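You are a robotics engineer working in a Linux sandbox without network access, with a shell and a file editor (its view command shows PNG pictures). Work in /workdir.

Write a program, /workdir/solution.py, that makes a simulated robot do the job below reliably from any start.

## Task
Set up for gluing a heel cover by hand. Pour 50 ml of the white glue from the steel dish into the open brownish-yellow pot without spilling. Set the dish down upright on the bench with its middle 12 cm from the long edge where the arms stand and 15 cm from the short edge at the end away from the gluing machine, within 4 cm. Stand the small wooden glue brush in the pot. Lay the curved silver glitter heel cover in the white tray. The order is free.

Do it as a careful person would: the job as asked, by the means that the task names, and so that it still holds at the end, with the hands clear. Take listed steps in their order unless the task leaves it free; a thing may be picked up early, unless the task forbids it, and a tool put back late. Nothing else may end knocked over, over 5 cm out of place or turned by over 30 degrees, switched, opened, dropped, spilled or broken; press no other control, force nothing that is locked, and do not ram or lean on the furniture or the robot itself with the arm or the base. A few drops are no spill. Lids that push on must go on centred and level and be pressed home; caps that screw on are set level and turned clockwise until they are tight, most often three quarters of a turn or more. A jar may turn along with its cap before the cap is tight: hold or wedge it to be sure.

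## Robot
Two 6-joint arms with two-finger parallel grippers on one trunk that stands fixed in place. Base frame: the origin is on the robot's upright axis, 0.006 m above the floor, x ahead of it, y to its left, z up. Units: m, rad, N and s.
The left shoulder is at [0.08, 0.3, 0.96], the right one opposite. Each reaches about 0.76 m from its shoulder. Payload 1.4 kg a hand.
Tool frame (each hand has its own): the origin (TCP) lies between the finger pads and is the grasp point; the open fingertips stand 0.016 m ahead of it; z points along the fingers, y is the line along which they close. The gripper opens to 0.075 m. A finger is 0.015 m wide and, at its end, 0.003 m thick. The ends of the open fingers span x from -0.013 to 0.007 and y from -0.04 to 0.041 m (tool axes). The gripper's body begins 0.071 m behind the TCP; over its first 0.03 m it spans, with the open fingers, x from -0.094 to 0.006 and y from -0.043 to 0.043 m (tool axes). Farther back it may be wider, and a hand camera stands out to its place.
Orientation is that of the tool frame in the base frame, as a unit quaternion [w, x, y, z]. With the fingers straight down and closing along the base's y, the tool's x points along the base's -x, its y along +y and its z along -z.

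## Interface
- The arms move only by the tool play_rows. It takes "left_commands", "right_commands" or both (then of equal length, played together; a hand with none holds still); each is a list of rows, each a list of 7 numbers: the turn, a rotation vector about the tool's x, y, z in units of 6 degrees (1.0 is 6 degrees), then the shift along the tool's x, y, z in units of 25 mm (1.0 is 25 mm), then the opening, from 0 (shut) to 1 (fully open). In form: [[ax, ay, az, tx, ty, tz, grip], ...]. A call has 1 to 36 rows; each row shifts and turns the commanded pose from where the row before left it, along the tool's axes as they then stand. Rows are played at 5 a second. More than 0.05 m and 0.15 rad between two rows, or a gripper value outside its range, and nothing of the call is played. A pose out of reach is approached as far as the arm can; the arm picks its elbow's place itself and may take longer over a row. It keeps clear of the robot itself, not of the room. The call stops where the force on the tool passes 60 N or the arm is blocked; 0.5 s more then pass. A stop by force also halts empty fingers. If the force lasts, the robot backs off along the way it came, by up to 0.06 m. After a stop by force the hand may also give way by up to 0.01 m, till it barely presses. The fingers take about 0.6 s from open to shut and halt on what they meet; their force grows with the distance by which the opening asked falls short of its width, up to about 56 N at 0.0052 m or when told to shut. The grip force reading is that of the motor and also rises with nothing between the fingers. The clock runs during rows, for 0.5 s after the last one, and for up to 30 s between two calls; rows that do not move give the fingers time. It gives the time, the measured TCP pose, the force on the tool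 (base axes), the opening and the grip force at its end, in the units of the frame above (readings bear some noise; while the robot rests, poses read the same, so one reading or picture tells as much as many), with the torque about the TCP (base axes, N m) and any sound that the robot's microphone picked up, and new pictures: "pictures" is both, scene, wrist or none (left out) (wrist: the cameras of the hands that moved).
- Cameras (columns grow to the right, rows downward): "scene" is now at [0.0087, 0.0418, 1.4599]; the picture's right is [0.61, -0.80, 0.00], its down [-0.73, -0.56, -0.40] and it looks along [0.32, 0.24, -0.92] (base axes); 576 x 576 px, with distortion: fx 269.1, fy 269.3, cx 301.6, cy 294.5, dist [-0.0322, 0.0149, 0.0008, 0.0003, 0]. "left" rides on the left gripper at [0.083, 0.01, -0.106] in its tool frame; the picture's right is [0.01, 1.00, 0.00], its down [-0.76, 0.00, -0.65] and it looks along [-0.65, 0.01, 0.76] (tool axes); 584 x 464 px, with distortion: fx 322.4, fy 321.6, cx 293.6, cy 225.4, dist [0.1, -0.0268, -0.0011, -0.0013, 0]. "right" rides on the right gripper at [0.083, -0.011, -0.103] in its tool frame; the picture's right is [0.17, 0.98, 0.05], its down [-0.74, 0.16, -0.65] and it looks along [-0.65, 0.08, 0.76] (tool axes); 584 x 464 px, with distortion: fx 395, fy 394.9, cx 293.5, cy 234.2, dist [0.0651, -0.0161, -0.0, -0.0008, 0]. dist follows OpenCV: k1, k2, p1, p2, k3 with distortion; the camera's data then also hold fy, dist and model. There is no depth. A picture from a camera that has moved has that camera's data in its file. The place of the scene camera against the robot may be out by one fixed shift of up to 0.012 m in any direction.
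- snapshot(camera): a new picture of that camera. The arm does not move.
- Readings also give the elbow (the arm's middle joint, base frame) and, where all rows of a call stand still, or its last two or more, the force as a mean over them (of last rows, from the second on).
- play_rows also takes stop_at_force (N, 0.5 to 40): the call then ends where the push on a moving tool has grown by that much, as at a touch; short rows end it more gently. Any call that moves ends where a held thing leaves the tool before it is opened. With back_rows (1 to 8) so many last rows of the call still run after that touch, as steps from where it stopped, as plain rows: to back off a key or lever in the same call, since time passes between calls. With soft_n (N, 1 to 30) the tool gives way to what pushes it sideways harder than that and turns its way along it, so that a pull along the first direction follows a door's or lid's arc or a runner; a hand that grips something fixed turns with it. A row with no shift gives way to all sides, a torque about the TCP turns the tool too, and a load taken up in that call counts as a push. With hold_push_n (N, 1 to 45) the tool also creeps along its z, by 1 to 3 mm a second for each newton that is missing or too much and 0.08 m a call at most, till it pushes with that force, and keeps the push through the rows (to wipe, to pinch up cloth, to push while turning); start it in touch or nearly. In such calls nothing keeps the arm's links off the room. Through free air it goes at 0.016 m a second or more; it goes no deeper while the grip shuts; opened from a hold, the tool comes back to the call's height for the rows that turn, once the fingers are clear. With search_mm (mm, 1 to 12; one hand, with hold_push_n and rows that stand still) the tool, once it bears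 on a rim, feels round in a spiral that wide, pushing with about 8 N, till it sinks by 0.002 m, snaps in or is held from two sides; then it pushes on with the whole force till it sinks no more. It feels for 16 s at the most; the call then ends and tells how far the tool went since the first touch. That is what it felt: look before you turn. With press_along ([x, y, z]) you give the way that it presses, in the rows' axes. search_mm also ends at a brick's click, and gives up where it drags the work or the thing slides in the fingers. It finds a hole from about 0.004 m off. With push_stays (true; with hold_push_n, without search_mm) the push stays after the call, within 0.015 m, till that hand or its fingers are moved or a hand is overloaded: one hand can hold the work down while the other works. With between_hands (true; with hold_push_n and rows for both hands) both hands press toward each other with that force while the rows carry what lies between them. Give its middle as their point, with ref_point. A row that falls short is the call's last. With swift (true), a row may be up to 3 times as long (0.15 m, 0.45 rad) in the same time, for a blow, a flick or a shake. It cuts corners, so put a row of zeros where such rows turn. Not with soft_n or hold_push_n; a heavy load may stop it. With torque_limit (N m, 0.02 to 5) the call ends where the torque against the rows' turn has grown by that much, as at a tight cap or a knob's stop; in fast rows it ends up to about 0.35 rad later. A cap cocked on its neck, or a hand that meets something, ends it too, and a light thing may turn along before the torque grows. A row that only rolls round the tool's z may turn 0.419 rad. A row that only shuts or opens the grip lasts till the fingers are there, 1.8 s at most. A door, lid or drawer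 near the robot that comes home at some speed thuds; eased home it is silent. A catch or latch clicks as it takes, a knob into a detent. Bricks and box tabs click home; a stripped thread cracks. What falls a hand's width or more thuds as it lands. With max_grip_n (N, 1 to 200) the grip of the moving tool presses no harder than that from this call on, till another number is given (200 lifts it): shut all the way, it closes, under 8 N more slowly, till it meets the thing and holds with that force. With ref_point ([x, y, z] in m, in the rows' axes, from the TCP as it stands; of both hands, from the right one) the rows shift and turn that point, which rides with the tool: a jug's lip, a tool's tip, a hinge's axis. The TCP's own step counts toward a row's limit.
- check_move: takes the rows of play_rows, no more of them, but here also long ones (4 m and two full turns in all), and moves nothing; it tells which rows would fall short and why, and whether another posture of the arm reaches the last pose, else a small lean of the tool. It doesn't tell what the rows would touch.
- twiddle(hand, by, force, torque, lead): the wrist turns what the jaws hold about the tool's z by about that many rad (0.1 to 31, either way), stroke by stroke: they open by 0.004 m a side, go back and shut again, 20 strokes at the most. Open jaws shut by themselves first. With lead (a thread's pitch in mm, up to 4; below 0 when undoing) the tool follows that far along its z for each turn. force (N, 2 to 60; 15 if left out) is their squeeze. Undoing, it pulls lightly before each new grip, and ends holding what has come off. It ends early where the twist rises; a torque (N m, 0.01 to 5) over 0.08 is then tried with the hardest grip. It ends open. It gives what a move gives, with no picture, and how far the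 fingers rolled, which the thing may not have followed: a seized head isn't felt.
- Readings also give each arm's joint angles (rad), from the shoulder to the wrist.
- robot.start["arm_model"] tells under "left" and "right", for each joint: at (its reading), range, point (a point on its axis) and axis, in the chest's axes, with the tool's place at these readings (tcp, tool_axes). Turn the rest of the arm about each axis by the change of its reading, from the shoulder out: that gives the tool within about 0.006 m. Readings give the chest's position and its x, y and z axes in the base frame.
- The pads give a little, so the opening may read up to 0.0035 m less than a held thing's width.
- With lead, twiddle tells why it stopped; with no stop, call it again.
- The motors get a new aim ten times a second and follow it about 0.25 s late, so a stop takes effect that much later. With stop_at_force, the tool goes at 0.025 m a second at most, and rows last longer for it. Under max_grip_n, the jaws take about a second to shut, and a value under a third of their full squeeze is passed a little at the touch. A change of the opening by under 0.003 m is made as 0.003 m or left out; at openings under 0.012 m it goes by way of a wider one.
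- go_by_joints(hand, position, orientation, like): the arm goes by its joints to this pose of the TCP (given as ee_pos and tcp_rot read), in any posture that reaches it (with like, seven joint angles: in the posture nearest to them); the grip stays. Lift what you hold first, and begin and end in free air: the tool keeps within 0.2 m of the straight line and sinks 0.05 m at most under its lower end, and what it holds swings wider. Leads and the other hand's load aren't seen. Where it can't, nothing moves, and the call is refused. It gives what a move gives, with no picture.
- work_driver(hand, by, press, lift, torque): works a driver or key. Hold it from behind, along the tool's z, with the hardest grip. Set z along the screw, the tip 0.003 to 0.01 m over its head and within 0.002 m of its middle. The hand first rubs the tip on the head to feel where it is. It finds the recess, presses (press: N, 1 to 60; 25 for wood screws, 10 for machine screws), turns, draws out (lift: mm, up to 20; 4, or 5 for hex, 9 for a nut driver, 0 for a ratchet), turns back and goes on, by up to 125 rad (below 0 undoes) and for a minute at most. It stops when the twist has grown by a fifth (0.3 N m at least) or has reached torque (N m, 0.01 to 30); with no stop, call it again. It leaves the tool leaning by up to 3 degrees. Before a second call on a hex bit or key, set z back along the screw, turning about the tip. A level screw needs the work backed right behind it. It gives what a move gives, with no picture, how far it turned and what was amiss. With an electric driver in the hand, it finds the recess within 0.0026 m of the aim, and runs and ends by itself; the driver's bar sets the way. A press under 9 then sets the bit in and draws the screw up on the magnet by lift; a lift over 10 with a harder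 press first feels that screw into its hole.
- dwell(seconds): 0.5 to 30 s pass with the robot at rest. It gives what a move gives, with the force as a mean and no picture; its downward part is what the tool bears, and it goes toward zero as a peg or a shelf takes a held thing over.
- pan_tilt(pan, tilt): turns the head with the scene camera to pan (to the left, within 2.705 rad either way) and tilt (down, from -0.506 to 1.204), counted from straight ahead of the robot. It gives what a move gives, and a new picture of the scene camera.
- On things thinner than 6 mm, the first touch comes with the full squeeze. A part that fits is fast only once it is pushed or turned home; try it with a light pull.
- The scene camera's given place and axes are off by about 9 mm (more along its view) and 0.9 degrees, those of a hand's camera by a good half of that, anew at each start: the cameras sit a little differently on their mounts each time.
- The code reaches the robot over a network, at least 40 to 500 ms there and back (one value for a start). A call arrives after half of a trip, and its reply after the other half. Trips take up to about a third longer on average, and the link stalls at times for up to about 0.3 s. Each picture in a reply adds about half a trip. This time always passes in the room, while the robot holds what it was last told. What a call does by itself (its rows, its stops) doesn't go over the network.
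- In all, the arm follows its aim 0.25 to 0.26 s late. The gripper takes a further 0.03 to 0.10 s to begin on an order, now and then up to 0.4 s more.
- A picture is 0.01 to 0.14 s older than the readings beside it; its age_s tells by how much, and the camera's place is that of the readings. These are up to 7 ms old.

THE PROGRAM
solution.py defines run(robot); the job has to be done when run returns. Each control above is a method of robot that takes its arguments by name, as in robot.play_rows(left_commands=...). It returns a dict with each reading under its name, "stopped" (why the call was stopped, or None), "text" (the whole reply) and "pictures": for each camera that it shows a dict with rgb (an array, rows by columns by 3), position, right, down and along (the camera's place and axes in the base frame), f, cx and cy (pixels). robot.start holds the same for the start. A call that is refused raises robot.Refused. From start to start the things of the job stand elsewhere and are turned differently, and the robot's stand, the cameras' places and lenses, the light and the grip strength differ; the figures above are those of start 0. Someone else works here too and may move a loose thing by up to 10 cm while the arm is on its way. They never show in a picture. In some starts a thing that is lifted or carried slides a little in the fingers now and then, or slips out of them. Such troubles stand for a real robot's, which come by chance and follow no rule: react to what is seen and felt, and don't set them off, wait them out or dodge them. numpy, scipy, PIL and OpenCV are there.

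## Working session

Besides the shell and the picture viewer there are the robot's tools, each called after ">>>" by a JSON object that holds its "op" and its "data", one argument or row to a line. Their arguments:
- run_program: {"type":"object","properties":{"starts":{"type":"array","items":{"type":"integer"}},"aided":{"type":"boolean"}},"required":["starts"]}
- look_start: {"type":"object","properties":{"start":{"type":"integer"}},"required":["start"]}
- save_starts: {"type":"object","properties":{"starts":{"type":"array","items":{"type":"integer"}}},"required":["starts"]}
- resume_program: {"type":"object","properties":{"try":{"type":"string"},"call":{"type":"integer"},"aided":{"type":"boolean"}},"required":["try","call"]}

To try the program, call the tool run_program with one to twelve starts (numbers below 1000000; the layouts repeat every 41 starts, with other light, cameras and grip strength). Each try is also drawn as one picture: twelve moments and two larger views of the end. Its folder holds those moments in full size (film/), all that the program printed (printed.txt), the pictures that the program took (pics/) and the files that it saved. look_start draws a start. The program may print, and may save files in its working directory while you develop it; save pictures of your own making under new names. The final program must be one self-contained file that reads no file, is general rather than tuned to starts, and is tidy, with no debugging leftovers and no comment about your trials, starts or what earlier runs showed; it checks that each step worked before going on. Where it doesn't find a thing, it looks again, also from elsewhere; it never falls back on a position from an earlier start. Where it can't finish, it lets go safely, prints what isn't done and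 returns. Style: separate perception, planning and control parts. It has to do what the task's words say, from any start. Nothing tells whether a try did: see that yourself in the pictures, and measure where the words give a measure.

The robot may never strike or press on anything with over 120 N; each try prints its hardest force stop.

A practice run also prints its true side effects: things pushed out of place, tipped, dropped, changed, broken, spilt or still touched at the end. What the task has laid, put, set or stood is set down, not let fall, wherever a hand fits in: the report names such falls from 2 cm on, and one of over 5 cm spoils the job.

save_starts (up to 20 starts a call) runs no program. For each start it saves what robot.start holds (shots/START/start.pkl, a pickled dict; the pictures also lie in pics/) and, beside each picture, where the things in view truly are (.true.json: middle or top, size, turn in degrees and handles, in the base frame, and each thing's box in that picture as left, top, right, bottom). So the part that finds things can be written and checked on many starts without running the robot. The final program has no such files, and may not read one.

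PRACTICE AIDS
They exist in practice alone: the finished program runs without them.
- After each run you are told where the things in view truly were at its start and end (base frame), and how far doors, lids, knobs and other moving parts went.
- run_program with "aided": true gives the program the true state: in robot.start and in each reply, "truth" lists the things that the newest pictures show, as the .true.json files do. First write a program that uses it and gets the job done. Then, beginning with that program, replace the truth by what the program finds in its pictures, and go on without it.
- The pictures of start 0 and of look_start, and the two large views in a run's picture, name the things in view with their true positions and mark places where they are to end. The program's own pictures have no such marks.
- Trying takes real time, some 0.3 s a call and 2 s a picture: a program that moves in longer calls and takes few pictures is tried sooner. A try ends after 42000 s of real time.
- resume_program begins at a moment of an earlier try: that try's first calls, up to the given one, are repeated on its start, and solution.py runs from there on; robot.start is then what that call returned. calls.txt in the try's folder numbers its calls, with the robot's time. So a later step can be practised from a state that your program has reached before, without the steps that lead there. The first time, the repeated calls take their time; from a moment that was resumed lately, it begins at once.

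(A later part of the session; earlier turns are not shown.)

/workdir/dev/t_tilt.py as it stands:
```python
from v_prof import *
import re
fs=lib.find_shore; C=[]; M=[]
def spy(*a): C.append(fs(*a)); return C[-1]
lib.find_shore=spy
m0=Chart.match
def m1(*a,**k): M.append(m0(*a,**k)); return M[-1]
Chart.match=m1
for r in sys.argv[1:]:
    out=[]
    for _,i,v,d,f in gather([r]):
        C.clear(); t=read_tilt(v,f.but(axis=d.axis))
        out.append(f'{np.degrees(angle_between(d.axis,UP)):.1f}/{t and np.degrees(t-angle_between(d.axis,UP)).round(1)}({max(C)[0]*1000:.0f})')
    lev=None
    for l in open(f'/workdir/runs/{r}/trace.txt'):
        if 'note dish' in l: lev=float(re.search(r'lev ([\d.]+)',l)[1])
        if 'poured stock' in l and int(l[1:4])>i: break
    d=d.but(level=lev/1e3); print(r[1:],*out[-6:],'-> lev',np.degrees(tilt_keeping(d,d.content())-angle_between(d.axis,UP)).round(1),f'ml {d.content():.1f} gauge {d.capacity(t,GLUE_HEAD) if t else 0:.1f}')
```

>>> {"op": "run_program", "data": {
  "starts": [42,45,49,52,55,58,61,65,72,79],
  "aided": true
}}

```text
start 42: the program ran to its end; ended at 184 s after 93 calls; force stops 0; side effects: glue pot tipped; spilled 58 ml or g; glue pot was pushed out of place; glue pot is still touched; something was spilt; picture: runs/025_start42/film.png
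truly, at the start (base frame, m): steel glue dish middle [0.553, -0.242, 0.747], turned 141.0 degrees; yellow glue pot middle [0.503, -0.096, 0.769], turned 34.0 degrees; bench back strip top [0.274, 0.111, 0.727], turned 132.0 degrees; glue brush middle [0.429, -0.171, 0.732], turned -91.0 degrees; long glitter heel cover middle [0.373, -0.012, 0.728], its own corners [[0.406, 0.009, 0.728], [0.383, 0.06, 0.728], [0.321, -0.063, 0.728], [0.376, -0.051, 0.728]], 100% lying open; white work tray middle [0.274, 0.119, 0.742], turned 146.0 degrees; batch card middle [0.327, 0.318, 0.736], turned 141.0 degrees; glued block of batch cards middle [0.328, 0.312, 0.732], turned 134.0 degrees; rubber stamp middle [0.42, 0.255, 0.767], turned 95.0 degrees; tally sheet middle [0.417, 0.417, 0.74], its own corners [[0.525, 0.422, 0.74], [0.448, 0.521, 0.74], [0.309, 0.411, 0.74], [0.386, 0.313, 0.739]], 100% lying open; tally book middle [0.43, 0.426, 0.734], turned 128.0 degrees; yellow pull ring middle [0.341, 0.477, 0.73], turned 140.0 degrees; large shoe heel middle [0.498, 0.242, 0.739], turned -3.0 degrees; small shoe heel middle [0.467, 0.137, 0.736], turned -51.0 degrees; glue pot lid middle [0.344, 0.545, 0.732], turned 132.0 degrees; wooden mallet middle [0.263, 0.597, 0.78], turned -167.0 degrees
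truly, at the end (base frame, m): steel glue dish middle [0.625, -0.31, 0.747], turned 163.0 degrees; yellow glue pot middle [0.632, 0.07, 1.174], turned -46.0 degrees; bench back strip top [0.274, 0.111, 0.727], turned 132.0 degrees; glue brush middle [0.429, -0.171, 0.732], turned -91.0 degrees; long glitter heel cover middle [0.373, -0.012, 0.728], its own corners [[0.406, 0.009, 0.728], [0.383, 0.06, 0.728], [0.321, -0.063, 0.728], [0.376, -0.051, 0.728]], 100% lying open; white work tray middle [0.274, 0.119, 0.742], turned 146.0 degrees; tally sheet middle [0.417, 0.417, 0.74], its own corners [[0.525, 0.422, 0.74], [0.448, 0.521, 0.74], [0.309, 0.411, 0.74], [0.386, 0.313, 0.739]], 100% lying open; yellow pull ring middle [0.341, 0.477, 0.73], turned 140.0 degrees; batch card middle [0.327, 0.318, 0.736], turned 141.0 degrees; tally book middle [0.43, 0.426, 0.734], turned 128.0 degrees; glued block of batch cards middle [0.328, 0.312, 0.732], turned 134.0 degrees; glue pot lid middle [0.344, 0.545, 0.732], turned 132.0 degrees; wooden mallet middle [0.263, 0.597, 0.78], turned -167.0 degrees; rubber stamp middle [0.42, 0.255, 0.767], turned 95.0 degrees; tangle of rubber bands middle [0.216, 0.596, 0.746], turned 147.0 degrees; tangle of rubber bands middle [0.248, 0.646, 0.746], turned 147.0 degrees
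[  7   18.3] scale 0.9722 true 0.9826 head [  5.  -24.2 -11.3] cam [[0.1, -2.8, -3.1], [0.2, -2.6, -3.0]] goal [ 0.6278 -0.3098  0.7275]
[ 57  108.6] poured 50.0
[ 77  151.0] poured stock 52.0
None
[ 92  183.0] dumped 3.8
wall 2097 clock 183.0 calls 94

start 45: the program ran to its end; ended at 208 s after 105 calls; force stops 0; side effects: glue pot tipped; spilled 53 ml or g; glue pot was pushed out of place; glue pot is still touched; something was spilt; picture: runs/025_start45/film.png
truly, at the start (base frame, m): steel glue dish middle [0.618, -0.305, 0.799], turned -5.0 degrees; yellow glue pot middle [0.52, -0.183, 0.821], turned -47.0 degrees; bench back strip top [0.286, 0.058, 0.778], turned 129.0 degrees; glue brush middle [0.443, -0.224, 0.783], turned -73.0 degrees; long glitter heel cover middle [0.382, -0.076, 0.778], its own corners [[0.418, -0.057, 0.778], [0.397, -0.002, 0.778], [0.325, -0.126, 0.778], [0.382, -0.117, 0.778]], 100% lying open; white work tray middle [0.284, 0.058, 0.793], turned 110.0 degrees; batch card middle [0.355, 0.27, 0.787], turned 138.0 degrees; glued block of batch cards middle [0.355, 0.264, 0.783], turned 131.0 degrees; tally sheet middle [0.455, 0.367, 0.791], its own corners [[0.568, 0.366, 0.791], [0.493, 0.474, 0.791], [0.341, 0.369, 0.791], [0.416, 0.261, 0.791]], 100% lying open; tally book middle [0.468, 0.376, 0.785], turned 125.0 degrees; rubber stamp middle [0.42, 0.173, 0.819], turned 162.0 degrees; yellow pull ring middle [0.379, 0.435, 0.78], turned 137.0 degrees; glue pot lid middle [0.386, 0.506, 0.782], turned 129.0 degrees; large shoe heel middle [0.561, 0.148, 0.79], turned 13.0 degrees; medium shoe heel middle [0.621, 0.403, 0.789], turned 49.0 degrees; large shoe heel middle [0.646, 0.334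, 0.804], turned 105.0 degrees
truly, at the end (base frame, m): steel glue dish middle [0.634, -0.378, 0.799], turned 3.0 degrees; yellow glue pot middle [0.648, -0.038, 1.215], turned -30.0 degrees; bench back strip top [0.286, 0.058, 0.778], turned 129.0 degrees; glue brush middle [0.443, -0.224, 0.783], turned -73.0 degrees; long glitter heel cover middle [0.382, -0.076, 0.778], its own corners [[0.418, -0.057, 0.778], [0.397, -0.002, 0.778], [0.325, -0.126, 0.778], [0.382, -0.117, 0.778]], 100% lying open; white work tray middle [0.284, 0.058, 0.793], turned 110.0 degrees; yellow pull ring middle [0.379, 0.435, 0.78], turned 137.0 degrees; batch card middle [0.355, 0.27, 0.787], turned 138.0 degrees; glued block of batch cards middle [0.355, 0.264, 0.783], turned 131.0 degrees; tally sheet middle [0.455, 0.367, 0.791], its own corners [[0.568, 0.366, 0.791], [0.493, 0.474, 0.791], [0.341, 0.369, 0.791], [0.416, 0.261, 0.791]], 100% lying open; tally book middle [0.468, 0.376, 0.785], turned 125.0 degrees; glue pot lid middle [0.386, 0.506, 0.782], turned 129.0 degrees; wooden mallet middle [0.306, 0.564, 0.832], turned -170.0 degrees; tangle of rubber bands middle [0.257, 0.567, 0.798], turned 144.0 degrees; rubber stamp middle [0.42, 0.173, 0.819], turned 162.0 degrees; tangle of rubber bands middle [0.294, 0.616, 0.798], turned 144.0 degrees
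[  7   18.3] scale 1.0334 true 1.0242 head [-22.1   9.3  21.5] cam [] goal [ 0.6422 -0.384   0.7922]
[ 65  127.1] poured 50.0
[ 87  172.1] poured stock 52.6
None
[104  207.4] dumped 7.6
wall 2157 clock 207.4 calls 106

start 49: the program ran to its end; ended at 182 s after 98 calls; force stops 0; side effects: glue pot tipped; spilled 50 ml or g; glue pot was pushed out of place; glue pot is still touched; something was spilt; picture: runs/025_start49/film.png
truly, at the start (base frame, m): steel glue dish middle [0.615, -0.214, 0.75], turned -119.0 degrees; yellow glue pot middle [0.505, -0.07, 0.772], turned -111.0 degrees; bench back strip top [0.27, 0.059, 0.731], turned 137.0 degrees; glue brush middle [0.45, -0.149, 0.735], turned -65.0 degrees; long glitter heel cover middle [0.377, -0.054, 0.731], its own corners [[0.408, -0.031, 0.731], [0.381, 0.017, 0.731], [0.329, -0.108, 0.731], [0.382, -0.092, 0.731]], 100% lying open; white work tray middle [0.267, 0.074, 0.745], turned -94.0 degrees; batch card middle [0.306, 0.268, 0.739], turned 146.0 degrees; glued block of batch cards middle [0.307, 0.261, 0.735], turned 139.0 degrees; tally sheet middle [0.387, 0.371, 0.743], its own corners [[0.494, 0.385, 0.743], [0.41, 0.476, 0.743], [0.281, 0.358, 0.743], [0.365, 0.267, 0.743]], 100% lying open; rubber stamp middle [0.393, 0.176, 0.77], turned 137.0 degrees; tally book middle [0.399, 0.382, 0.737], turned 133.0 degrees; yellow pull ring middle [0.308, 0.426, 0.733], turned 145.0 degrees; glue pot lid middle [0.306, 0.493, 0.735], turned 137.0 degrees; wooden mallet middle [0.222, 0.537, 0.782], turned -162.0 degrees; large shoe heel middle [0.531, 0.201, 0.743], turned 71.0 degrees; large shoe heel middle [0.571, 0.365, 0.756], turned 113.0 degrees
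truly, at the end (base frame, m): steel glue dish middle [0.677, -0.318, 0.75], turned -106.0 degrees; yellow glue pot middle [0.637, 0.112, 1.16], turned 118.0 degrees; bench back strip top [0.27, 0.059, 0.731], turned 137.0 degrees; glue brush middle [0.45, -0.149, 0.735], turned -65.0 degrees; long glitter heel cover middle [0.377, -0.054, 0.731], its own corners [[0.408, -0.031, 0.731], [0.381, 0.017, 0.731], [0.329, -0.108, 0.731], [0.382, -0.092, 0.731]], 100% lying open; white work tray middle [0.267, 0.074, 0.745], turned -94.0 degrees; tally sheet middle [0.387, 0.371, 0.743], its own corners [[0.494, 0.385, 0.743], [0.41, 0.476, 0.743], [0.281, 0.358, 0.743], [0.365, 0.267, 0.743]], 100% lying open; yellow pull ring middle [0.308, 0.426, 0.733], turned 145.0 degrees; tally book middle [0.399, 0.382, 0.737], turned 133.0 degrees; glue pot lid middle [0.306, 0.493, 0.735], turned 137.0 degrees; batch card middle [0.306, 0.268, 0.739], turned 146.0 degrees; glued block of batch cards middle [0.307, 0.261, 0.735], turned 139.0 degrees; wooden mallet middle [0.222, 0.537, 0.782], turned -162.0 degrees; tangle of rubber bands middle [0.176, 0.533, 0.749], turned 151.0 degrees; bundle of maroon heel covers middle [0.316, 0.595, 0.734], turned 141.0 degrees; tangle of rubber bands middle [0.204, 0.584, 0.749], turned 151.0 degrees
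truly, parts that move: power knob turns from 0 (shut) to 90 (open) degrees: 0 at the start, 0 to 0 on the way, 0 at the end
[  7   18.1] scale 0.9761 true 0.9705 head [ 14.8 -12.4  -8. ] cam [[-6.9, 5.8, 3.6]] goal [ 0.6601 -0.3117  0.7288]
[ 60  108.2] poured 50.0
[ 82  150.3] poured stock 49.4
None
[ 97  181.2] dumped 4.8
wall 2140 clock 181.2 calls 99

start 52: the program ran to its end; ended at 164 s after 94 calls; force stops 0; side effects: glue pot tipped; spilled 48 ml or g; glue pot was pushed out of place; glue pot is still touched; something was spilt; picture: runs/025_start52/film.png
truly, at the start (base frame, m): steel glue dish middle [0.6, -0.25, 0.786], turned -91.0 degrees; yellow glue pot middle [0.557, -0.078, 0.808], turned 148.0 degrees; bench back strip top [0.32, 0.104, 0.765], turned 136.0 degrees; glue brush middle [0.397, -0.121, 0.77], turned 145.0 degrees; long glitter heel cover middle [0.431, -0.015, 0.766], its own corners [[0.464, 0.009, 0.766], [0.436, 0.06, 0.766], [0.382, -0.071, 0.766], [0.437, -0.055, 0.766]], 100% lying open; white work tray middle [0.285, 0.058, 0.781], turned -178.0 degrees; batch card middle [0.358, 0.322, 0.774], turned 145.0 degrees; glued block of batch cards middle [0.36, 0.315, 0.77], turned 138.0 degrees; rubber stamp middle [0.472, 0.231, 0.806], turned 118.0 degrees; tally sheet middle [0.444, 0.43, 0.778], its own corners [[0.555, 0.444, 0.778], [0.468, 0.54, 0.778], [0.333, 0.417, 0.778], [0.42, 0.321, 0.778]], 100% lying open; tally book middle [0.456, 0.441, 0.772], turned 132.0 degrees; large shoe heel middle [0.546, 0.274, 0.778], turned 40.0 degrees; yellow pull ring middle [0.352, 0.486, 0.768], turned 133.0 degrees; medium shoe heel middle [0.594, 0.203, 0.776], turned -148.0 degrees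; small shoe heel middle [0.562, 0.129, 0.775], turned -6.0 degrees; large shoe heel middle [0.636, 0.423, 0.792], turned 113.0 degrees
truly, at the end (base frame, m): steel glue dish middle [0.725, -0.297, 0.786], turned -76.0 degrees; yellow glue pot middle [0.741, -0.117, 1.225], turned -76.0 degrees; bench back strip top [0.32, 0.104, 0.765], turned 136.0 degrees; glue brush middle [0.397, -0.121, 0.77], turned 145.0 degrees; long glitter heel cover middle [0.431, -0.015, 0.766], its own corners [[0.464, 0.009, 0.766], [0.436, 0.06, 0.766], [0.382, -0.071, 0.766], [0.437, -0.055, 0.766]], 100% lying open; white work tray middle [0.285, 0.058, 0.781], turned -178.0 degrees; batch card middle [0.358, 0.322, 0.774], turned 145.0 degrees; glued block of batch cards middle [0.36, 0.315, 0.77], turned 138.0 degrees; tally sheet middle [0.444, 0.43, 0.778], its own corners [[0.555, 0.444, 0.778], [0.468, 0.54, 0.778], [0.333, 0.417, 0.778], [0.42, 0.321, 0.778]], 100% lying open; yellow pull ring middle [0.352, 0.486, 0.768], turned 133.0 degrees; tally book middle [0.456, 0.441, 0.772], turned 132.0 degrees; glue pot lid middle [0.359, 0.557, 0.77], turned 136.0 degrees; rubber stamp middle [0.472, 0.231, 0.806], turned 118.0 degrees; wooden mallet middle [0.272, 0.604, 0.82], turned -162.0 degrees; tangle of rubber bands middle [0.223, 0.6, 0.785], turned 151.0 degrees; large shoe heel middle [0.546, 0.274, 0.778], turned 40.0 degrees
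[  7   17.8] scale 1.021 true 1.0159 head [11.3  8.  -3.6] cam [[-5.6, -10.0, 5.3], [-5.7, -10.1, 6.1]] goal [ 0.7226 -0.2949  0.7648]
[ 59   97.3] poured 50.0
[ 78  134.2] poured stock 48.8
None
[ 93  163.5] dumped 5.7
wall 2019 clock 163.5 calls 95

start 55: the program ran to its end; ended at 185 s after 98 calls; force stops 0; side effects: glue pot tipped; spilled 46 ml or g; glue pot was pushed out of place; glue pot is still touched; something was spilt; picture: runs/025_start55/film.png
truly, at the start (base frame, m): steel glue dish middle [0.65, -0.163, 0.771], turned -126.0 degrees; yellow glue pot middle [0.534, -0.054, 0.793], turned 53.0 degrees; bench back strip top [0.264, 0.099, 0.751], turned 142.0 degrees; glue brush middle [0.551, -0.23, 0.756], turned 178.0 degrees; long glitter heel cover middle [0.385, -0.008, 0.752], its own corners [[0.414, 0.019, 0.751], [0.383, 0.066, 0.751], [0.341, -0.067, 0.752], [0.394, -0.046, 0.751]], 100% lying open; white work tray middle [0.237, 0.119, 0.766], turned 66.0 degrees; rubber stamp middle [0.385, 0.248, 0.791], turned 161.0 degrees; large shoe heel middle [0.481, 0.294, 0.763], turned 80.0 degrees; batch card middle [0.283, 0.316, 0.76], turned 151.0 degrees; glued block of batch cards middle [0.284, 0.31, 0.756], turned 144.0 degrees; tally sheet middle [0.357, 0.43, 0.764], its own corners [[0.464, 0.454, 0.764], [0.37, 0.54, 0.764], [0.249, 0.407, 0.764], [0.343, 0.321, 0.764]], 100% lying open; tally book middle [0.368, 0.442, 0.758], turned 138.0 degrees; small shoe heel middle [0.471, 0.149, 0.76], turned -13.0 degrees; large shoe heel middle [0.546, 0.44, 0.777], turned 118.0 degrees; medium shoe heel middle [0.579, 0.21, 0.762], turned -90.0 degrees; medium shoe heel middle [0.617, 0.35, 0.762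], turned -65.0 degrees
truly, at the end (base frame, m): steel glue dish middle [0.708, -0.263, 0.771], turned -114.0 degrees; yellow glue pot middle [0.651, 0.118, 1.178], turned -52.0 degrees; bench back strip top [0.264, 0.099, 0.751], turned 142.0 degrees; glue brush middle [0.551, -0.23, 0.756], turned 178.0 degrees; long glitter heel cover middle [0.385, -0.008, 0.752], its own corners [[0.414, 0.019, 0.751], [0.383, 0.066, 0.751], [0.341, -0.067, 0.752], [0.394, -0.046, 0.751]], 100% lying open; white work tray middle [0.237, 0.119, 0.766], turned 66.0 degrees; tally sheet middle [0.357, 0.43, 0.764], its own corners [[0.464, 0.454, 0.764], [0.37, 0.54, 0.764], [0.249, 0.407, 0.764], [0.343, 0.321, 0.764]], 100% lying open; tally book middle [0.368, 0.442, 0.758], turned 138.0 degrees; batch card middle [0.283, 0.316, 0.76], turned 151.0 degrees; glued block of batch cards middle [0.284, 0.31, 0.756], turned 144.0 degrees; yellow pull ring middle [0.27, 0.478, 0.753], turned 150.0 degrees; rubber stamp middle [0.385, 0.248, 0.791], turned 161.0 degrees; glue pot lid middle [0.261, 0.547, 0.755], turned 142.0 degrees; large shoe heel middle [0.481, 0.294, 0.763], turned 80.0 degrees; large shoe heel middle [0.546, 0.44, 0.777], turned 118.0 degrees; medium shoe heel middle [0.507, 0.501, 0.762], turned 62.0 degrees
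[  7   21.6] scale 1.0265 true 1.0 head [  9.5  17.5 -18.2] cam [[-0.2, -6.9, -2.3]] goal [ 0.7072 -0.2582  0.737 ]
[ 62  114.5] poured 50.0
[ 83  154.8] poured stock 50.6
None
[ 97  184.5] dumped 6.2
wall 1985 clock 184.5 calls 99

start 58: the program ran to its end; ended at 173 s after 93 calls; force stops 0; side effects: glue pot is still touched; picture: runs/025_start58/film.png
truly, at the start (base frame, m): steel glue dish middle [0.672, -0.2, 0.777], turned 143.0 degrees; yellow glue pot middle [0.588, -0.109, 0.799], turned 76.0 degrees; bench back strip top [0.305, 0.088, 0.756], turned 137.0 degrees; glue brush middle [0.514, -0.227, 0.761], turned -101.0 degrees; long glitter heel cover middle [0.416, -0.029, 0.757], its own corners [[0.448, -0.005, 0.757], [0.42, 0.045, 0.757], [0.367, -0.084, 0.757], [0.422, -0.068, 0.757]], 100% lying open; white work tray middle [0.265, 0.137, 0.771], turned -148.0 degrees; rubber stamp middle [0.442, 0.224, 0.797], turned 154.0 degrees; batch card middle [0.343, 0.303, 0.765], turned 146.0 degrees; glued block of batch cards middle [0.344, 0.296, 0.761], turned 139.0 degrees; tally sheet middle [0.426, 0.41, 0.77], its own corners [[0.536, 0.424, 0.769], [0.449, 0.518, 0.769], [0.317, 0.396, 0.77], [0.404, 0.302, 0.769]], 100% lying open; tally book middle [0.438, 0.42, 0.764], turned 133.0 degrees; large shoe heel middle [0.554, 0.264, 0.769], turned 29.0 degrees; small shoe heel middle [0.507, 0.161, 0.766], turned -2.0 degrees; yellow pull ring middle [0.344, 0.466, 0.759], turned 145.0 degrees; large shoe heel middle [0.616, 0.403, 0.782], turned 113.0 degrees; glue pot lid middle [0.342, 0.535, 0.761], turned 137.0 degrees
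truly, at the end (base frame, m): steel glue dish middle [0.713, -0.311, 0.777], turned 140.0 degrees; yellow glue pot middle [0.543, -0.047, 0.801], turned 66.0 degrees; bench back strip top [0.305, 0.088, 0.756], turned 137.0 degrees; glue brush middle [0.514, -0.227, 0.761], turned -101.0 degrees; long glitter heel cover middle [0.416, -0.029, 0.757], its own corners [[0.448, -0.005, 0.757], [0.42, 0.045, 0.757], [0.367, -0.084, 0.757], [0.422, -0.068, 0.757]], 100% lying open; white work tray middle [0.265, 0.137, 0.771], turned -148.0 degrees; large shoe heel middle [0.568, 0.059, 0.764], turned 140.0 degrees; medium shoe heel middle [0.624, 0.029, 0.767], turned 157.0 degrees; small shoe heel middle [0.649, -0.02, 0.766], turned -51.0 degrees; medium shoe heel middle [0.635, 0.08, 0.767], turned -25.0 degrees; small shoe heel middle [0.678, -0.101, 0.764], turned 11.0 degrees; small shoe heel middle [0.507, 0.161, 0.766], turned -2.0 degrees; large shoe heel middle [0.701, 0.108, 0.782], turned 118.0 degrees; medium shoe heel middle [0.649, 0.175, 0.767], turned -87.0 degrees; medium shoe heel middle [0.764, -0.106, 0.767], turned 106.0 degrees; rubber stamp middle [0.442, 0.224, 0.797], turned 154.0 degrees
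[  7   22.5] scale 0.9948 true 1.0 head [-9.5 -0.3 10.5] cam [[-0.5, -4.6, 2.8]] goal [ 0.7088 -0.3138  0.7669]
[ 61  113.8] poured 50.0
[ 80  152.5] poured stock 50.3
None
Traceback (most recent call last):
  File "solution.py", line 2423, in run
    try: job(r); r.tag = 'extra'; extra(G['w'])
                                  ~~~~~^^^^^^^^
  File "solution.py", line 2445, in extra
    def extra(w): dump_pot(w)
                  ~~~~~~~~^^^
  File "solution.py", line 2443, in dump_pot
    arm.grip = WALL_OPENING; arm.travel(w.room(arm, BRUSH), backed_off(g, 0.08)); arm.settle(); arm.follow(g, speed=.05); arm.settle(); arm.set_grip(0.0, 0.01)
                                                                                                                                        ~~~~~~~~~~~~^^^^^^^^^^^
  File "solution.py", line 2368, in g
    try: o = f(*a, **k)
             ~^^^^^^^^^
  File "solution.py", line 1658, in set_grip
    self.play([self.aim])
    ~~~~~~~~~^^^^^^^^^^^^
  File "solution.py", line 2368, in g
    try: o = f(*a, **k)
             ~^^^^^^^^^
  File "solution.py", line 1585, in play
    raise Trouble(f"the {self.side} arm stopped: {reply['stopped'] or 'out of reach'}")
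<run_path>.Trouble: the right arm stopped: stopped in row 1 (right hand): the held thing left the tool; the commanded pose is now the measured one
wall 1832 clock 173.0 calls 94

start 61: the program ran to its end; ended at 168 s after 99 calls; force stops 0; side effects: glue pot tipped; spilled 51 ml or g; glue pot was pushed out of place; glue pot is still touched; something was spilt; picture: runs/025_start61/film.png
truly, at the start (base frame, m): steel glue dish middle [0.6, -0.279, 0.786], turned -38.0 degrees; yellow glue pot middle [0.476, -0.124, 0.808], turned -3.0 degrees; bench back strip top [0.263, 0.086, 0.765], turned 128.0 degrees; glue brush middle [0.369, -0.214, 0.77], turned -42.0 degrees; long glitter heel cover middle [0.358, -0.049, 0.765], its own corners [[0.394, -0.029, 0.765], [0.374, 0.025, 0.765], [0.301, -0.098, 0.765], [0.359, -0.09, 0.765]], 100% lying open; white work tray middle [0.287, 0.085, 0.78], turned -124.0 degrees; rubber stamp middle [0.446, 0.228, 0.806], turned 99.0 degrees; batch card middle [0.333, 0.299, 0.774], turned 137.0 degrees; glued block of batch cards middle [0.333, 0.292, 0.77], turned 130.0 degrees; tally sheet middle [0.433, 0.396, 0.778], its own corners [[0.547, 0.394, 0.778], [0.472, 0.502, 0.778], [0.32, 0.398, 0.778], [0.394, 0.289, 0.778]], 100% lying open; tally book middle [0.447, 0.405, 0.772], turned 124.0 degrees; large shoe heel middle [0.533, 0.2, 0.778], turned 21.0 degrees; yellow pull ring middle [0.358, 0.464, 0.767], turned 136.0 degrees; small shoe heel middle [0.48, 0.117, 0.774], turned -6.0 degrees; large shoe heel middle [0.625, 0.361, 0.791], turned 105.0 degrees; glue pot lid middle [0.366, 0.535, 0.769], turned 128.0 degrees
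truly, at the end (base frame, m): steel glue dish middle [0.63, -0.363, 0.786], turned -20.0 degrees; yellow glue pot middle [0.608, 0.049, 1.183], turned -36.0 degrees; bench back strip top [0.263, 0.086, 0.765], turned 128.0 degrees; glue brush middle [0.369, -0.214, 0.77], turned -42.0 degrees; long glitter heel cover middle [0.358, -0.049, 0.765], its own corners [[0.394, -0.029, 0.765], [0.374, 0.025, 0.765], [0.301, -0.098, 0.765], [0.359, -0.09, 0.765]], 100% lying open; white work tray middle [0.287, 0.085, 0.78], turned -124.0 degrees; yellow pull ring middle [0.358, 0.464, 0.767], turned 136.0 degrees; tally sheet middle [0.433, 0.396, 0.778], its own corners [[0.547, 0.394, 0.778], [0.472, 0.502, 0.778], [0.32, 0.398, 0.778], [0.394, 0.289, 0.778]], 100% lying open; tally book middle [0.447, 0.405, 0.772], turned 124.0 degrees; batch card middle [0.333, 0.299, 0.774], turned 137.0 degrees; glue pot lid middle [0.366, 0.535, 0.769], turned 128.0 degrees; glued block of batch cards middle [0.333, 0.292, 0.77], turned 130.0 degrees; wooden mallet middle [0.285, 0.594, 0.82], turned -170.0 degrees; rubber stamp middle [0.446, 0.228, 0.806], turned 99.0 degrees; tangle of rubber bands middle [0.236, 0.597, 0.785], turned 143.0 degrees; bundle of maroon heel covers middle [0.391, 0.641, 0.768], turned 133.0 degrees
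[  7   17.1] scale 1.0267 true 1.0273 head [ 14.5 -16.3  -4.3] cam [[-2.6, -1.3, 2.3]] goal [ 0.6125 -0.3616  0.7631]
[ 62  100.0] poured 50.0
[ 83  138.7] poured stock 49.7
None
[ 98  167.7] dumped 5.8
wall 1954 clock 167.7 calls 100

start 65: the program ran to its end; ended at 178 s after 98 calls; force stops 0; side effects: glue pot tipped; spilled 48 ml or g; glue pot was pushed out of place; glue pot is still touched; something was spilt; picture: runs/025_start65/film.png
truly, at the start (base frame, m): steel glue dish middle [0.62, -0.263, 0.788], turned 62.0 degrees; yellow glue pot middle [0.53, -0.172, 0.811], turned -150.0 degrees; bench back strip top [0.282, 0.061, 0.767], turned 133.0 degrees; glue brush middle [0.479, -0.268, 0.772], turned 117.0 degrees; long glitter heel cover middle [0.387, -0.066, 0.768], its own corners [[0.422, -0.044, 0.768], [0.397, 0.009, 0.768], [0.334, -0.12, 0.768], [0.391, -0.107, 0.768]], 100% lying open; white work tray middle [0.29, 0.082, 0.783], turned -142.0 degrees; batch card middle [0.335, 0.279, 0.777], turned 142.0 degrees; glued block of batch cards middle [0.335, 0.272, 0.773], turned 135.0 degrees; tally sheet middle [0.427, 0.384, 0.781], its own corners [[0.541, 0.391, 0.781], [0.458, 0.493, 0.781], [0.314, 0.376, 0.781], [0.397, 0.274, 0.781]], 100% lying open; tally book middle [0.441, 0.394, 0.775], turned 129.0 degrees; rubber stamp middle [0.424, 0.151, 0.809], turned 116.0 degrees; yellow pull ring middle [0.347, 0.446, 0.77], turned 141.0 degrees; large shoe heel middle [0.506, 0.158, 0.78], turned 40.0 degrees; glue pot lid middle [0.349, 0.517, 0.772], turned 133.0 degrees; large shoe heel middle [0.621, 0.364, 0.794], turned 109.0 degrees; medium shoe heel middle [0.618, 0.149, 0.779], turned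 -127.0 degrees
truly, at the end (base frame, m): steel glue dish middle [0.679, -0.38, 0.788], turned 67.0 degrees; yellow glue pot middle [0.673, -0.02, 1.209], turned 124.0 degrees; bench back strip top [0.282, 0.061, 0.767], turned 133.0 degrees; glue brush middle [0.479, -0.268, 0.772], turned 117.0 degrees; long glitter heel cover middle [0.387, -0.066, 0.768], its own corners [[0.422, -0.044, 0.768], [0.397, 0.009, 0.768], [0.334, -0.12, 0.768], [0.391, -0.107, 0.768]], 100% lying open; white work tray middle [0.29, 0.082, 0.783], turned -142.0 degrees; yellow pull ring middle [0.347, 0.446, 0.77], turned 141.0 degrees; tally sheet middle [0.427, 0.384, 0.781], its own corners [[0.541, 0.391, 0.781], [0.458, 0.493, 0.781], [0.314, 0.376, 0.781], [0.397, 0.274, 0.781]], 100% lying open; tally book middle [0.441, 0.394, 0.775], turned 129.0 degrees; glue pot lid middle [0.349, 0.517, 0.772], turned 133.0 degrees; batch card middle [0.335, 0.279, 0.777], turned 142.0 degrees; glued block of batch cards middle [0.335, 0.272, 0.773], turned 135.0 degrees; wooden mallet middle [0.264, 0.57, 0.823], turned -166.0 degrees; tangle of rubber bands middle [0.215, 0.569, 0.788], turned 148.0 degrees; bundle of maroon heel covers middle [0.366, 0.625, 0.771], turned 138.0 degrees; rubber stamp middle [0.424, 0.151, 0.809], turned 116.0 degrees
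[  7   21.3] scale 1.0383 true 1.0288 head [ -6.8 -12.2 -13.2] cam [[-7.5, -1.2, 11.9]] goal [ 0.6686 -0.3726  0.7626]
[ 59  108.6] poured 50.0
[ 81  147.7] poured stock 49.7
None
[ 97  177.8] dumped 4.4
wall 1826 clock 177.8 calls 99

start 72: the program ran to its end; ended at 196 s after 97 calls; force stops 0; side effects: glue pot tipped; spilled 56 ml or g; glue pot was pushed out of place; glue pot is still touched; something was spilt; picture: runs/025_start72/film.png
truly, at the start (base frame, m): steel glue dish middle [0.629, -0.201, 0.767], turned 163.0 degrees; yellow glue pot middle [0.483, -0.059, 0.789], turned 129.0 degrees; bench back strip top [0.292, 0.126, 0.746], turned 132.0 degrees; glue brush middle [0.4, -0.165, 0.751], turned 143.0 degrees; long glitter heel cover middle [0.392, 0.001, 0.747], its own corners [[0.426, 0.022, 0.747], [0.403, 0.074, 0.747], [0.34, -0.051, 0.747], [0.395, -0.039, 0.747]], 100% lying open; white work tray middle [0.333, 0.112, 0.761], turned 53.0 degrees; rubber stamp middle [0.432, 0.221, 0.787], turned 117.0 degrees; batch card middle [0.346, 0.337, 0.755], turned 141.0 degrees; glued block of batch cards middle [0.346, 0.33, 0.751], turned 134.0 degrees; tally sheet middle [0.438, 0.437, 0.76], its own corners [[0.548, 0.442, 0.759], [0.469, 0.543, 0.759], [0.327, 0.432, 0.76], [0.406, 0.331, 0.759]], 100% lying open; tally book middle [0.451, 0.447, 0.753], turned 128.0 degrees; large shoe heel middle [0.546, 0.262, 0.759], turned 20.0 degrees; yellow pull ring middle [0.36, 0.499, 0.749], turned 140.0 degrees; small shoe heel middle [0.525, 0.126, 0.756], turned -22.0 degrees; medium shoe heel middle [0.616, 0.19, 0.757], turned -139.0 degrees; large shoe heel middle [0.626, 0.416, 0.772], turned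 109.0 degrees
truly, at the end (base frame, m): steel glue dish middle [0.669, -0.283, 0.767], turned 158.0 degrees; yellow glue pot middle [0.598, 0.119, 1.177], turned -178.0 degrees; bench back strip top [0.292, 0.126, 0.746], turned 132.0 degrees; glue brush middle [0.4, -0.165, 0.751], turned 143.0 degrees; long glitter heel cover middle [0.392, 0.001, 0.747], its own corners [[0.426, 0.022, 0.747], [0.403, 0.074, 0.747], [0.34, -0.051, 0.747], [0.395, -0.039, 0.747]], 100% lying open; white work tray middle [0.333, 0.112, 0.761], turned 53.0 degrees; batch card middle [0.346, 0.337, 0.755], turned 141.0 degrees; yellow pull ring middle [0.36, 0.499, 0.749], turned 140.0 degrees; tally sheet middle [0.438, 0.437, 0.76], its own corners [[0.548, 0.442, 0.759], [0.469, 0.543, 0.759], [0.327, 0.432, 0.76], [0.406, 0.331, 0.759]], 100% lying open; glued block of batch cards middle [0.346, 0.33, 0.751], turned 134.0 degrees; tally book middle [0.451, 0.447, 0.753], turned 128.0 degrees; glue pot lid middle [0.363, 0.568, 0.751], turned 132.0 degrees; wooden mallet middle [0.281, 0.621, 0.8], turned -167.0 degrees; tangle of rubber bands middle [0.234, 0.62, 0.766], turned 147.0 degrees; rubber stamp middle [0.432, 0.221, 0.787], turned 117.0 degrees; tangle of rubber bands middle [0.266, 0.67, 0.766], turned 147.0 degrees
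[  9   28.0] scale 1.0046 true 1.0 head [ 48.1 -28.5 -14. ] cam [[-5.8, 11.5, 3.1]] goal [ 0.6666 -0.2856  0.7341]
[ 61  124.0] poured 50.0
[ 80  163.7] poured stock 55.2
None
[ 96  195.5] dumped 5.0
wall 2132 clock 195.5 calls 98

start 79: the program ran to its end; ended at 184 s after 95 calls; force stops 0; side effects: glue pot tipped; spilled 50 ml or g; glue pot was pushed out of place; glue pot is still touched; something was spilt; picture: runs/025_start79/film.png
truly, at the start (base frame, m): steel glue dish middle [0.596, -0.309, 0.762], turned -132.0 degrees; yellow glue pot middle [0.516, -0.219, 0.784], turned 139.0 degrees; bench back strip top [0.307, 0.005, 0.741], turned 129.0 degrees; glue brush middle [0.429, -0.307, 0.746], turned -86.0 degrees; long glitter heel cover middle [0.4, -0.126, 0.742], its own corners [[0.435, -0.107, 0.742], [0.415, -0.054, 0.742], [0.345, -0.175, 0.742], [0.401, -0.166, 0.742]], 100% lying open; white work tray middle [0.332, -0.005, 0.756], turned -102.0 degrees; tally sheet middle [0.472, 0.307, 0.754], its own corners [[0.582, 0.305, 0.754], [0.509, 0.41, 0.754], [0.361, 0.308, 0.754], [0.434, 0.203, 0.754]], 100% lying open; yellow pull ring middle [0.398, 0.373, 0.744], turned 137.0 degrees; tally book middle [0.485, 0.315, 0.748], turned 125.0 degrees; batch card middle [0.374, 0.212, 0.75], turned 138.0 degrees; glued block of batch cards middle [0.374, 0.206, 0.746], turned 131.0 degrees; glue pot lid middle [0.405, 0.442, 0.746], turned 129.0 degrees; rubber stamp middle [0.462, 0.081, 0.782], turned 110.0 degrees; tangle of rubber bands middle [0.279, 0.502, 0.761], turned 144.0 degrees; large shoe heel middle [0.57, 0.145, 0.754], turned 15.0 degrees; wooden mallet middle [0.327, 0.499, 0.795], turned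 -170.0 degrees
truly, at the end (base frame, m): steel glue dish middle [0.647, -0.442, 0.762], turned -121.0 degrees; yellow glue pot middle [0.642, -0.085, 1.197], turned 158.0 degrees; bench back strip top [0.307, 0.005, 0.741], turned 129.0 degrees; glue brush middle [0.429, -0.307, 0.746], turned -86.0 degrees; long glitter heel cover middle [0.4, -0.126, 0.742], its own corners [[0.435, -0.107, 0.742], [0.415, -0.054, 0.742], [0.345, -0.175, 0.742], [0.401, -0.166, 0.742]], 100% lying open; white work tray middle [0.332, -0.005, 0.756], turned -102.0 degrees; wooden mallet middle [0.327, 0.499, 0.795], turned -170.0 degrees; tangle of rubber bands middle [0.279, 0.502, 0.761], turned 144.0 degrees; glue pot lid middle [0.405, 0.442, 0.746], turned 129.0 degrees; yellow pull ring middle [0.398, 0.373, 0.744], turned 137.0 degrees; tangle of rubber bands middle [0.315, 0.55, 0.761], turned 144.0 degrees; tangle of rubber bands middle [0.212, 0.551, 0.76], turned 144.0 degrees; tally sheet middle [0.472, 0.307, 0.754], its own corners [[0.582, 0.305, 0.754], [0.509, 0.41, 0.754], [0.361, 0.308, 0.754], [0.434, 0.203, 0.754]], 100% lying open; bundle of maroon heel covers middle [0.43, 0.545, 0.745], turned 133.0 degrees; tally book middle [0.485, 0.315, 0.748], turned 125.0 degrees; tangle of rubber bands middle [0.246, 0.6, 0.761], turned 144.0 degrees
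[  7   21.2] scale 1.0069 true 1.0 head [ -7.6  -0.8 -16.4] cam [] goal [ 0.6525 -0.4378  0.7402]
[ 58  109.4] poured 50.0
[ 78  150.7] poured stock 49.5
None
[ 94  183.2] dumped 4.9
wall 1749 clock 183.2 calls 96
```

```bash
cd /workdir/dev && export OMP_NUM_THREADS=1; python t_tilt.py $(ls ../runs | grep -E '^025'); for s in 42 72 55; do echo == $s; grep -E "note dish|aim off|hold|poured" ../runs/025_start$s/trace.txt | cut -c1-170; done
```

```text
25_start42 20.6/7.6(62) 35.5/None(3) 42.3/4.6(44) 44.2/2.9(92) 47.1/0.6(96) 50.3/-0.2(54) -> lev 4.7 ml 16.6 gauge 23.2
25_start45 18.7/None(2) 31.6/0.4(55) 36.2/0.2(57) 39.4/-0.4(47) 41.8/-1.0(27) 43.1/-0.7(30) -> lev 1.2 ml 39.8 gauge 44.5
25_start49 16.8/None(3) 31.0/0.6(40) 35.9/1.1(30) 38.4/1.5(27) 40.0/1.3(54) 41.4/1.9(30) -> lev 0.6 ml 38.4 gauge 35.5
25_start52 18.1/None(1) 31.1/1.2(45) 34.6/1.4(34) 37.2/1.3(22) 38.2/2.2(15) 39.0/2.0(17) -> lev 0.9 ml 49.6 gauge 46.6
25_start55 19.7/None(4) 33.2/1.0(30) 37.6/0.6(20) 41.2/0.4(58) 43.3/0.4(30) 44.7/1.1(26) -> lev 0.8 ml 36.3 gauge 35.5
25_start58 20.2/None(5) 34.0/0.6(15) 39.7/0.4(11) 43.9/0.5(9) 46.1/0.3(9) 47.9/-1.7(18) -> lev 0.6 ml 27.5 gauge 31.8
25_start61 18.8/None(4) 32.2/-1.6(57) 36.8/-1.5(30) 41.5/-2.0(68) 43.2/-1.5(19) 44.8/-1.3(41) -> lev -1.9 ml 42.4 gauge 40.8
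25_start65 20.5/None(2) 33.4/-0.1(46) 39.3/0.5(36) 42.3/None(8) 43.8/0.2(19) 45.5/-0.3(28) -> lev -0.2 ml 38.1 gauge 38.2
25_start72 22.4/6.9(48) 36.7/None(8) 42.9/0.5(17) 47.2/-1.7(49) 51.3/-0.0(36) 53.0/-1.4(55) -> lev 4.9 ml 14.8 gauge 23.1
25_start79 20.5/7.5(18) 35.2/3.1(12) 39.0/2.6(37) 43.2/2.0(36) 44.9/3.1(24) 45.8/3.4(13) -> lev 3.0 ml 28.0 gauge 27.3
== 42
[  3    6.1] note dish [ 0.542 -0.228  0.759] d 0.88 sup 0.97 lev 24.2 ml 73.0 shore 0.54 err [-10.7  13.9  12.2] 
[  5   15.0] note dish [ 0.551 -0.251  0.737] d 0.44 sup 1.00 lev 24.2 ml 72.8 shore 0.69 err [-2.1 -9.3 -9.8] [-0.8  3. ]
[  7   18.3] note dish [ 0.548 -0.252  0.745] d 0.21 sup 0.94 lev 24.2 ml 73.3 shore 0.78 err [ -4.6 -10.3  -2.1] [-0.1  2.3]
[  9   20.8] note dish [ 0.547 -0.252  0.748] d 0.21 sup 0.92 lev 24.2 ml 70.5 shore 0.78 err [ -6.1 -10.2   0.6] [-0.2  2.3]
[ 18   41.6] note dish [ 0.555 -0.247  0.741] d 0.19 sup 0.95 lev 23.5 ml 73.8 shore 0.54 err [ 2.  -4.6 -5.9] [0.7 3.6]
[ 21   45.5] note dish [ 0.555 -0.246  0.741] d 0.18 sup 0.95 lev 23.6 ml 73.6 shore 0.53 err [ 2.2 -3.6 -6. ] [0.8 3.7]
[ 23   48.5] note dish [ 0.556 -0.245  0.741] d 0.17 sup 0.89 lev 23.6 ml 73.6 shore 0.42 err [ 2.6 -3.3 -6.4] [0.7 3.5]
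[ 33   61.5] hold 18.1 axis [ 1.2 -2.3] g 4.4 trim [ 9.3  1.4 11.5] lag [-1.5 -0.4 -3.1]
[ 35   65.0] hold 18.1 axis [2.4 0.1] g 4.4 trim [ 9.3  1.4 11.5] lag [ 0.9 -0.2 -4.1]
[ 39   71.6] hold 13.9 axis [2.1 0.2] g 4.2 trim [3.5 4.5 1.4] lag [ 1.2  0.1 -0.5]
[ 43   78.5] aim off [  8.3   5.  -11.8] tilt [21.2 20.1  0.   0. ] lag [-0.6  0.2 -0.9] sup 0.94
[ 47   83.8] aim off [ 5.9  7.3 -9.5] tilt [21.2 20.6  0.   0. ] lag [-0.1 -0.3 -0.1] sup 1.00
[ 49   91.2] aim off [  6.2   6.7 -11.3] tilt [37.  35.5  0.   0. ] lag [-0.2 -0.8  0.9] sup 0.98
[ 51   95.9] aim off [  7.2   6.3 -13.1] tilt [43.4 42.3 46.7  2.6] lag [1.6 0.2 3.6] sup 0.97
[ 53   99.2] aim off [  7.6   6.4 -14.4] tilt [45.3 44.2 47.3  2.9] lag [ 2.1 -0.1  5.4] sup 0.97
[ 55  102.8] aim off [  7.9   6.3 -14.7] tilt [48.  47.1 47.7  1.9] lag [2.9 0.6 7.9] sup 0.95
[ 57  108.6] aim off [  8.1   7.4 -14.8] tilt [51.  50.3 50.1  0.9] lag [3.6 0.6 3.7] sup 0.95
[ 57  108.6] poured 50.0
[ 61  122.7] hold 7.2 axis [-5.   3.1] g 3.4 trim [4.  1.1 3.4] lag [3.2 0.8 8.5]
[ 77  151.0] note dish [ 0.623 -0.314  0.743] d 0.21 sup 0.91 lev 35.2 ml 16.4 shore 0.83 err [-2.2 -4.1 -4.1] [-0.3  2.5]
[ 77  151.0] poured stock 52.0
== 72
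[  3    6.5] note dish [ 0.6   -0.175  0.769] d 0.9 sup 1.00 lev 25.3 ml 69.4 shore 0.52 err [-29.2  26.3   1.8] 
[  5   14.6] note dish [ 0.623 -0.209  0.749] d 0.44 sup 0.96 lev 25.1 ml 70.8 shore 0.59 err [ -6.2  -7.9 -18.3] [-1.4  2.3]
[  7   22.2] note dish [ 0.647 -0.203  0.756] d 0.21 sup 0.95 lev 24.8 ml 72.3 shore 0.66 err [ 18.2  -2.4 -10.6] [0.5 5.4]
[  9   28.0] note dish [ 0.6   -0.175  0.769] d 0.9 sup 1.00 lev 25.3 ml 69.8 shore 0.52 err [-29.2  26.1   1.8] 
[ 11   32.2] note dish [ 0.649 -0.207  0.748] d 0.21 sup 0.96 lev 25.2 ml 71.9 shore 0.94 err [ 20.1  -6.1 -18.8] [0.7 5.3]
[ 20   57.3] note dish [ 0.638 -0.216  0.758] d 0.19 sup 0.94 lev 24.5 ml 75.6 shore 0.44 err [  8.7 -14.7  -9.4] [0.3 3.6]
[ 24   61.6] note dish [ 0.638 -0.216  0.758] d 0.19 sup 0.96 lev 24.5 ml 75.5 shore 0.57 err [  8.9 -14.7  -8.7] [0.4 3.5]
[ 29   67.4] note dish [ 0.638 -0.215  0.757] d 0.17 sup 0.90 lev 24.5 ml 75.5 shore 0.44 err [  9.  -13.5  -9.6] [0.5 3.4]
[ 40   81.6] hold 31.2 axis [-2.2 -1.1] g 4.3 trim [ 7.5  0.2 14.3] lag [0.1 0.1 1.8]
[ 42   84.6] hold 31.2 axis [ 0.6 -0.1] g 4.3 trim [ 7.5  0.2 14.3] lag [ 3.2  2.6 13.1]
[ 45   91.2] hold 28.1 axis [1.4 2. ] g 4.3 trim [3.2 4.4 9.8] lag [ 1.2 -0.3  0.3]
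[ 47   95.3] aim off [ 7.   2.  -6.2] tilt [22.6 21.5  0.   0. ] lag [-0.4  1.6  0.5] sup 0.96
[ 51   99.8] aim off [ 8.7  0.9 -6.1] tilt [22.6 22.4  0.   0. ] lag [0.5 0.2 0.7] sup 0.99
[ 53  106.8] aim off [ 8.9  0.2 -8. ] tilt [37.8 36.7  0.   0. ] lag [-0.5 -1.8 -0.1] sup 0.93
[ 55  111.2] aim off [ 9.6 -0.1 -9.9] tilt [44.  42.9 43.4  0.3] lag [-0.2 -0.2  1.1] sup 0.98
[ 57  115.0] aim off [ 10.6  -1.2 -11.2] tilt [48.3 47.2 43.9 -0.8] lag [-0.1 -1.2  1.1] sup 0.87
[ 59  118.8] aim off [ 12.2  -0.6 -10.1] tilt [52.4 51.3 51.1 -0.4] lag [ 1.9 -0.4  2.3] sup 0.86
[ 61  124.0] aim off [ 11.3   0.2 -10.7] tilt [53.9 53.  51.8 -0.9] lag [ 1.8 -0.7  3.6] sup 0.91
[ 61  124.0] poured 50.0
[ 65  137.3] hold 25.4 axis [0.9 1.7] g 4.0 trim [2.8 0.8 7.1] lag [ 1.1  1.3 13.1]
[ 80  163.7] note dish [ 0.669 -0.287  0.75 ] d 0.21 sup 0.94 lev 35.9 ml 14.7 shore 0.89 err [ -0.   -3.8 -17.2] [-0.5  1.1]
[ 80  163.7] poured stock 55.2
== 55
[  3    6.5] note dish [ 0.648 -0.18   0.776] d 0.93 sup 0.98 lev 23.1 ml 84.4 shore 0.52 err [ -2.2 -17.2   5.1] 
[  5   14.5] note dish [ 0.647 -0.165  0.77 ] d 0.43 sup 1.00 lev 24.2 ml 78.0 shore 0.70 err [-3.2 -1.9 -0.9] [-1.9  0.7]
[  7   21.6] note dish [ 0.655 -0.163  0.763] d 0.23 sup 0.96 lev 23.6 ml 81.7 shore 0.70 err [ 5.3 -0.  -8.4] [-1.9  1.5]
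[  9   23.8] note dish [ 0.657 -0.161  0.758] d 0.22 sup 0.98 lev 23.5 ml 87.4 shore 0.77 err [  6.9   2.  -13.3] [-1.7  1.6]
[ 18   50.1] note dish [ 0.659 -0.163  0.765] d 0.19 sup 0.86 lev 23.5 ml 87.4 shore 0.36 err [ 8.9 -0.5 -5.7] [-0.4  0.6]
[ 22   54.2] note dish [ 0.658 -0.165  0.766] d 0.18 sup 0.90 lev 23.5 ml 87.4 shore 0.38 err [ 8.2 -2.3 -5.4] [-0.8  0.4]
[ 25   57.4] note dish [ 0.658 -0.165  0.766] d 0.17 sup 0.88 lev 23.5 ml 87.4 shore 0.32 err [ 7.6 -2.  -5.3] [-0.7  0.5]
[ 37   70.7] hold 20.9 axis [3.2 0.9] g 3.4 trim [14.1  0.8 22.8] lag [3.  0.3 5.9]
[ 39   73.7] hold 20.9 axis [4.5 1.1] g 3.4 trim [14.1  0.8 22.8] lag [ 1.4 -0.6 -6.8]
[ 44   81.9] hold 20.9 axis [3. 2.] g 3.4 trim [ 5.5  7.1 23.4] lag [-0.1 -0.4 -2.5]
[ 48   87.8] aim off [ 1.   4.2 -8.3] tilt [20.3 19.1  0.   0. ] lag [-0.9  0.1  0.4] sup 0.93
[ 52   92.6] aim off [ 0.1  6.7 -8.1] tilt [20.3 19.7  0.   0. ] lag [-0.9  0.4 -0.6] sup 0.93
[ 54   99.3] aim off [ 0.2  4.7 -8.2] tilt [35.  33.2 34.3  0.7] lag [-0.8  0.2 -1.5] sup 0.92
[ 56  103.0] aim off [ 0.6  3.4 -9.6] tilt [39.4 37.6 38.2  0.6] lag [-0.4  0.6 -0.1] sup 0.92
[ 58  106.6] aim off [  0.8   2.1 -11.2] tilt [43.  41.2 41.6  0.5] lag [-0.3  1.3  0.6] sup 0.94
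[ 60  109.7] aim off [  1.1   2.  -11.1] tilt [45.  43.3 43.7  0.4] lag [ 0.1  1.6 -0.1] sup 0.95
[ 62  114.5] aim off [  0.7   1.5 -11.8] tilt [46.3 44.7 45.6  0.7] lag [0.  1.8 0.6] sup 0.96
[ 62  114.5] poured 50.0
[ 66  127.2] hold 20.9 axis [1.5 0.3] g 3.1 trim [ 4.8  3.3 15.2] lag [-1.2  5.3 13. ]
[ 83  154.8] note dish [ 0.708 -0.259  0.765] d 0.22 sup 0.97 lev 32.1 ml 36.2 shore 0.95 err [ 0.4  4.2 -5.9] [-1.5  0.7]
[ 83  154.8] poured stock 50.6
```

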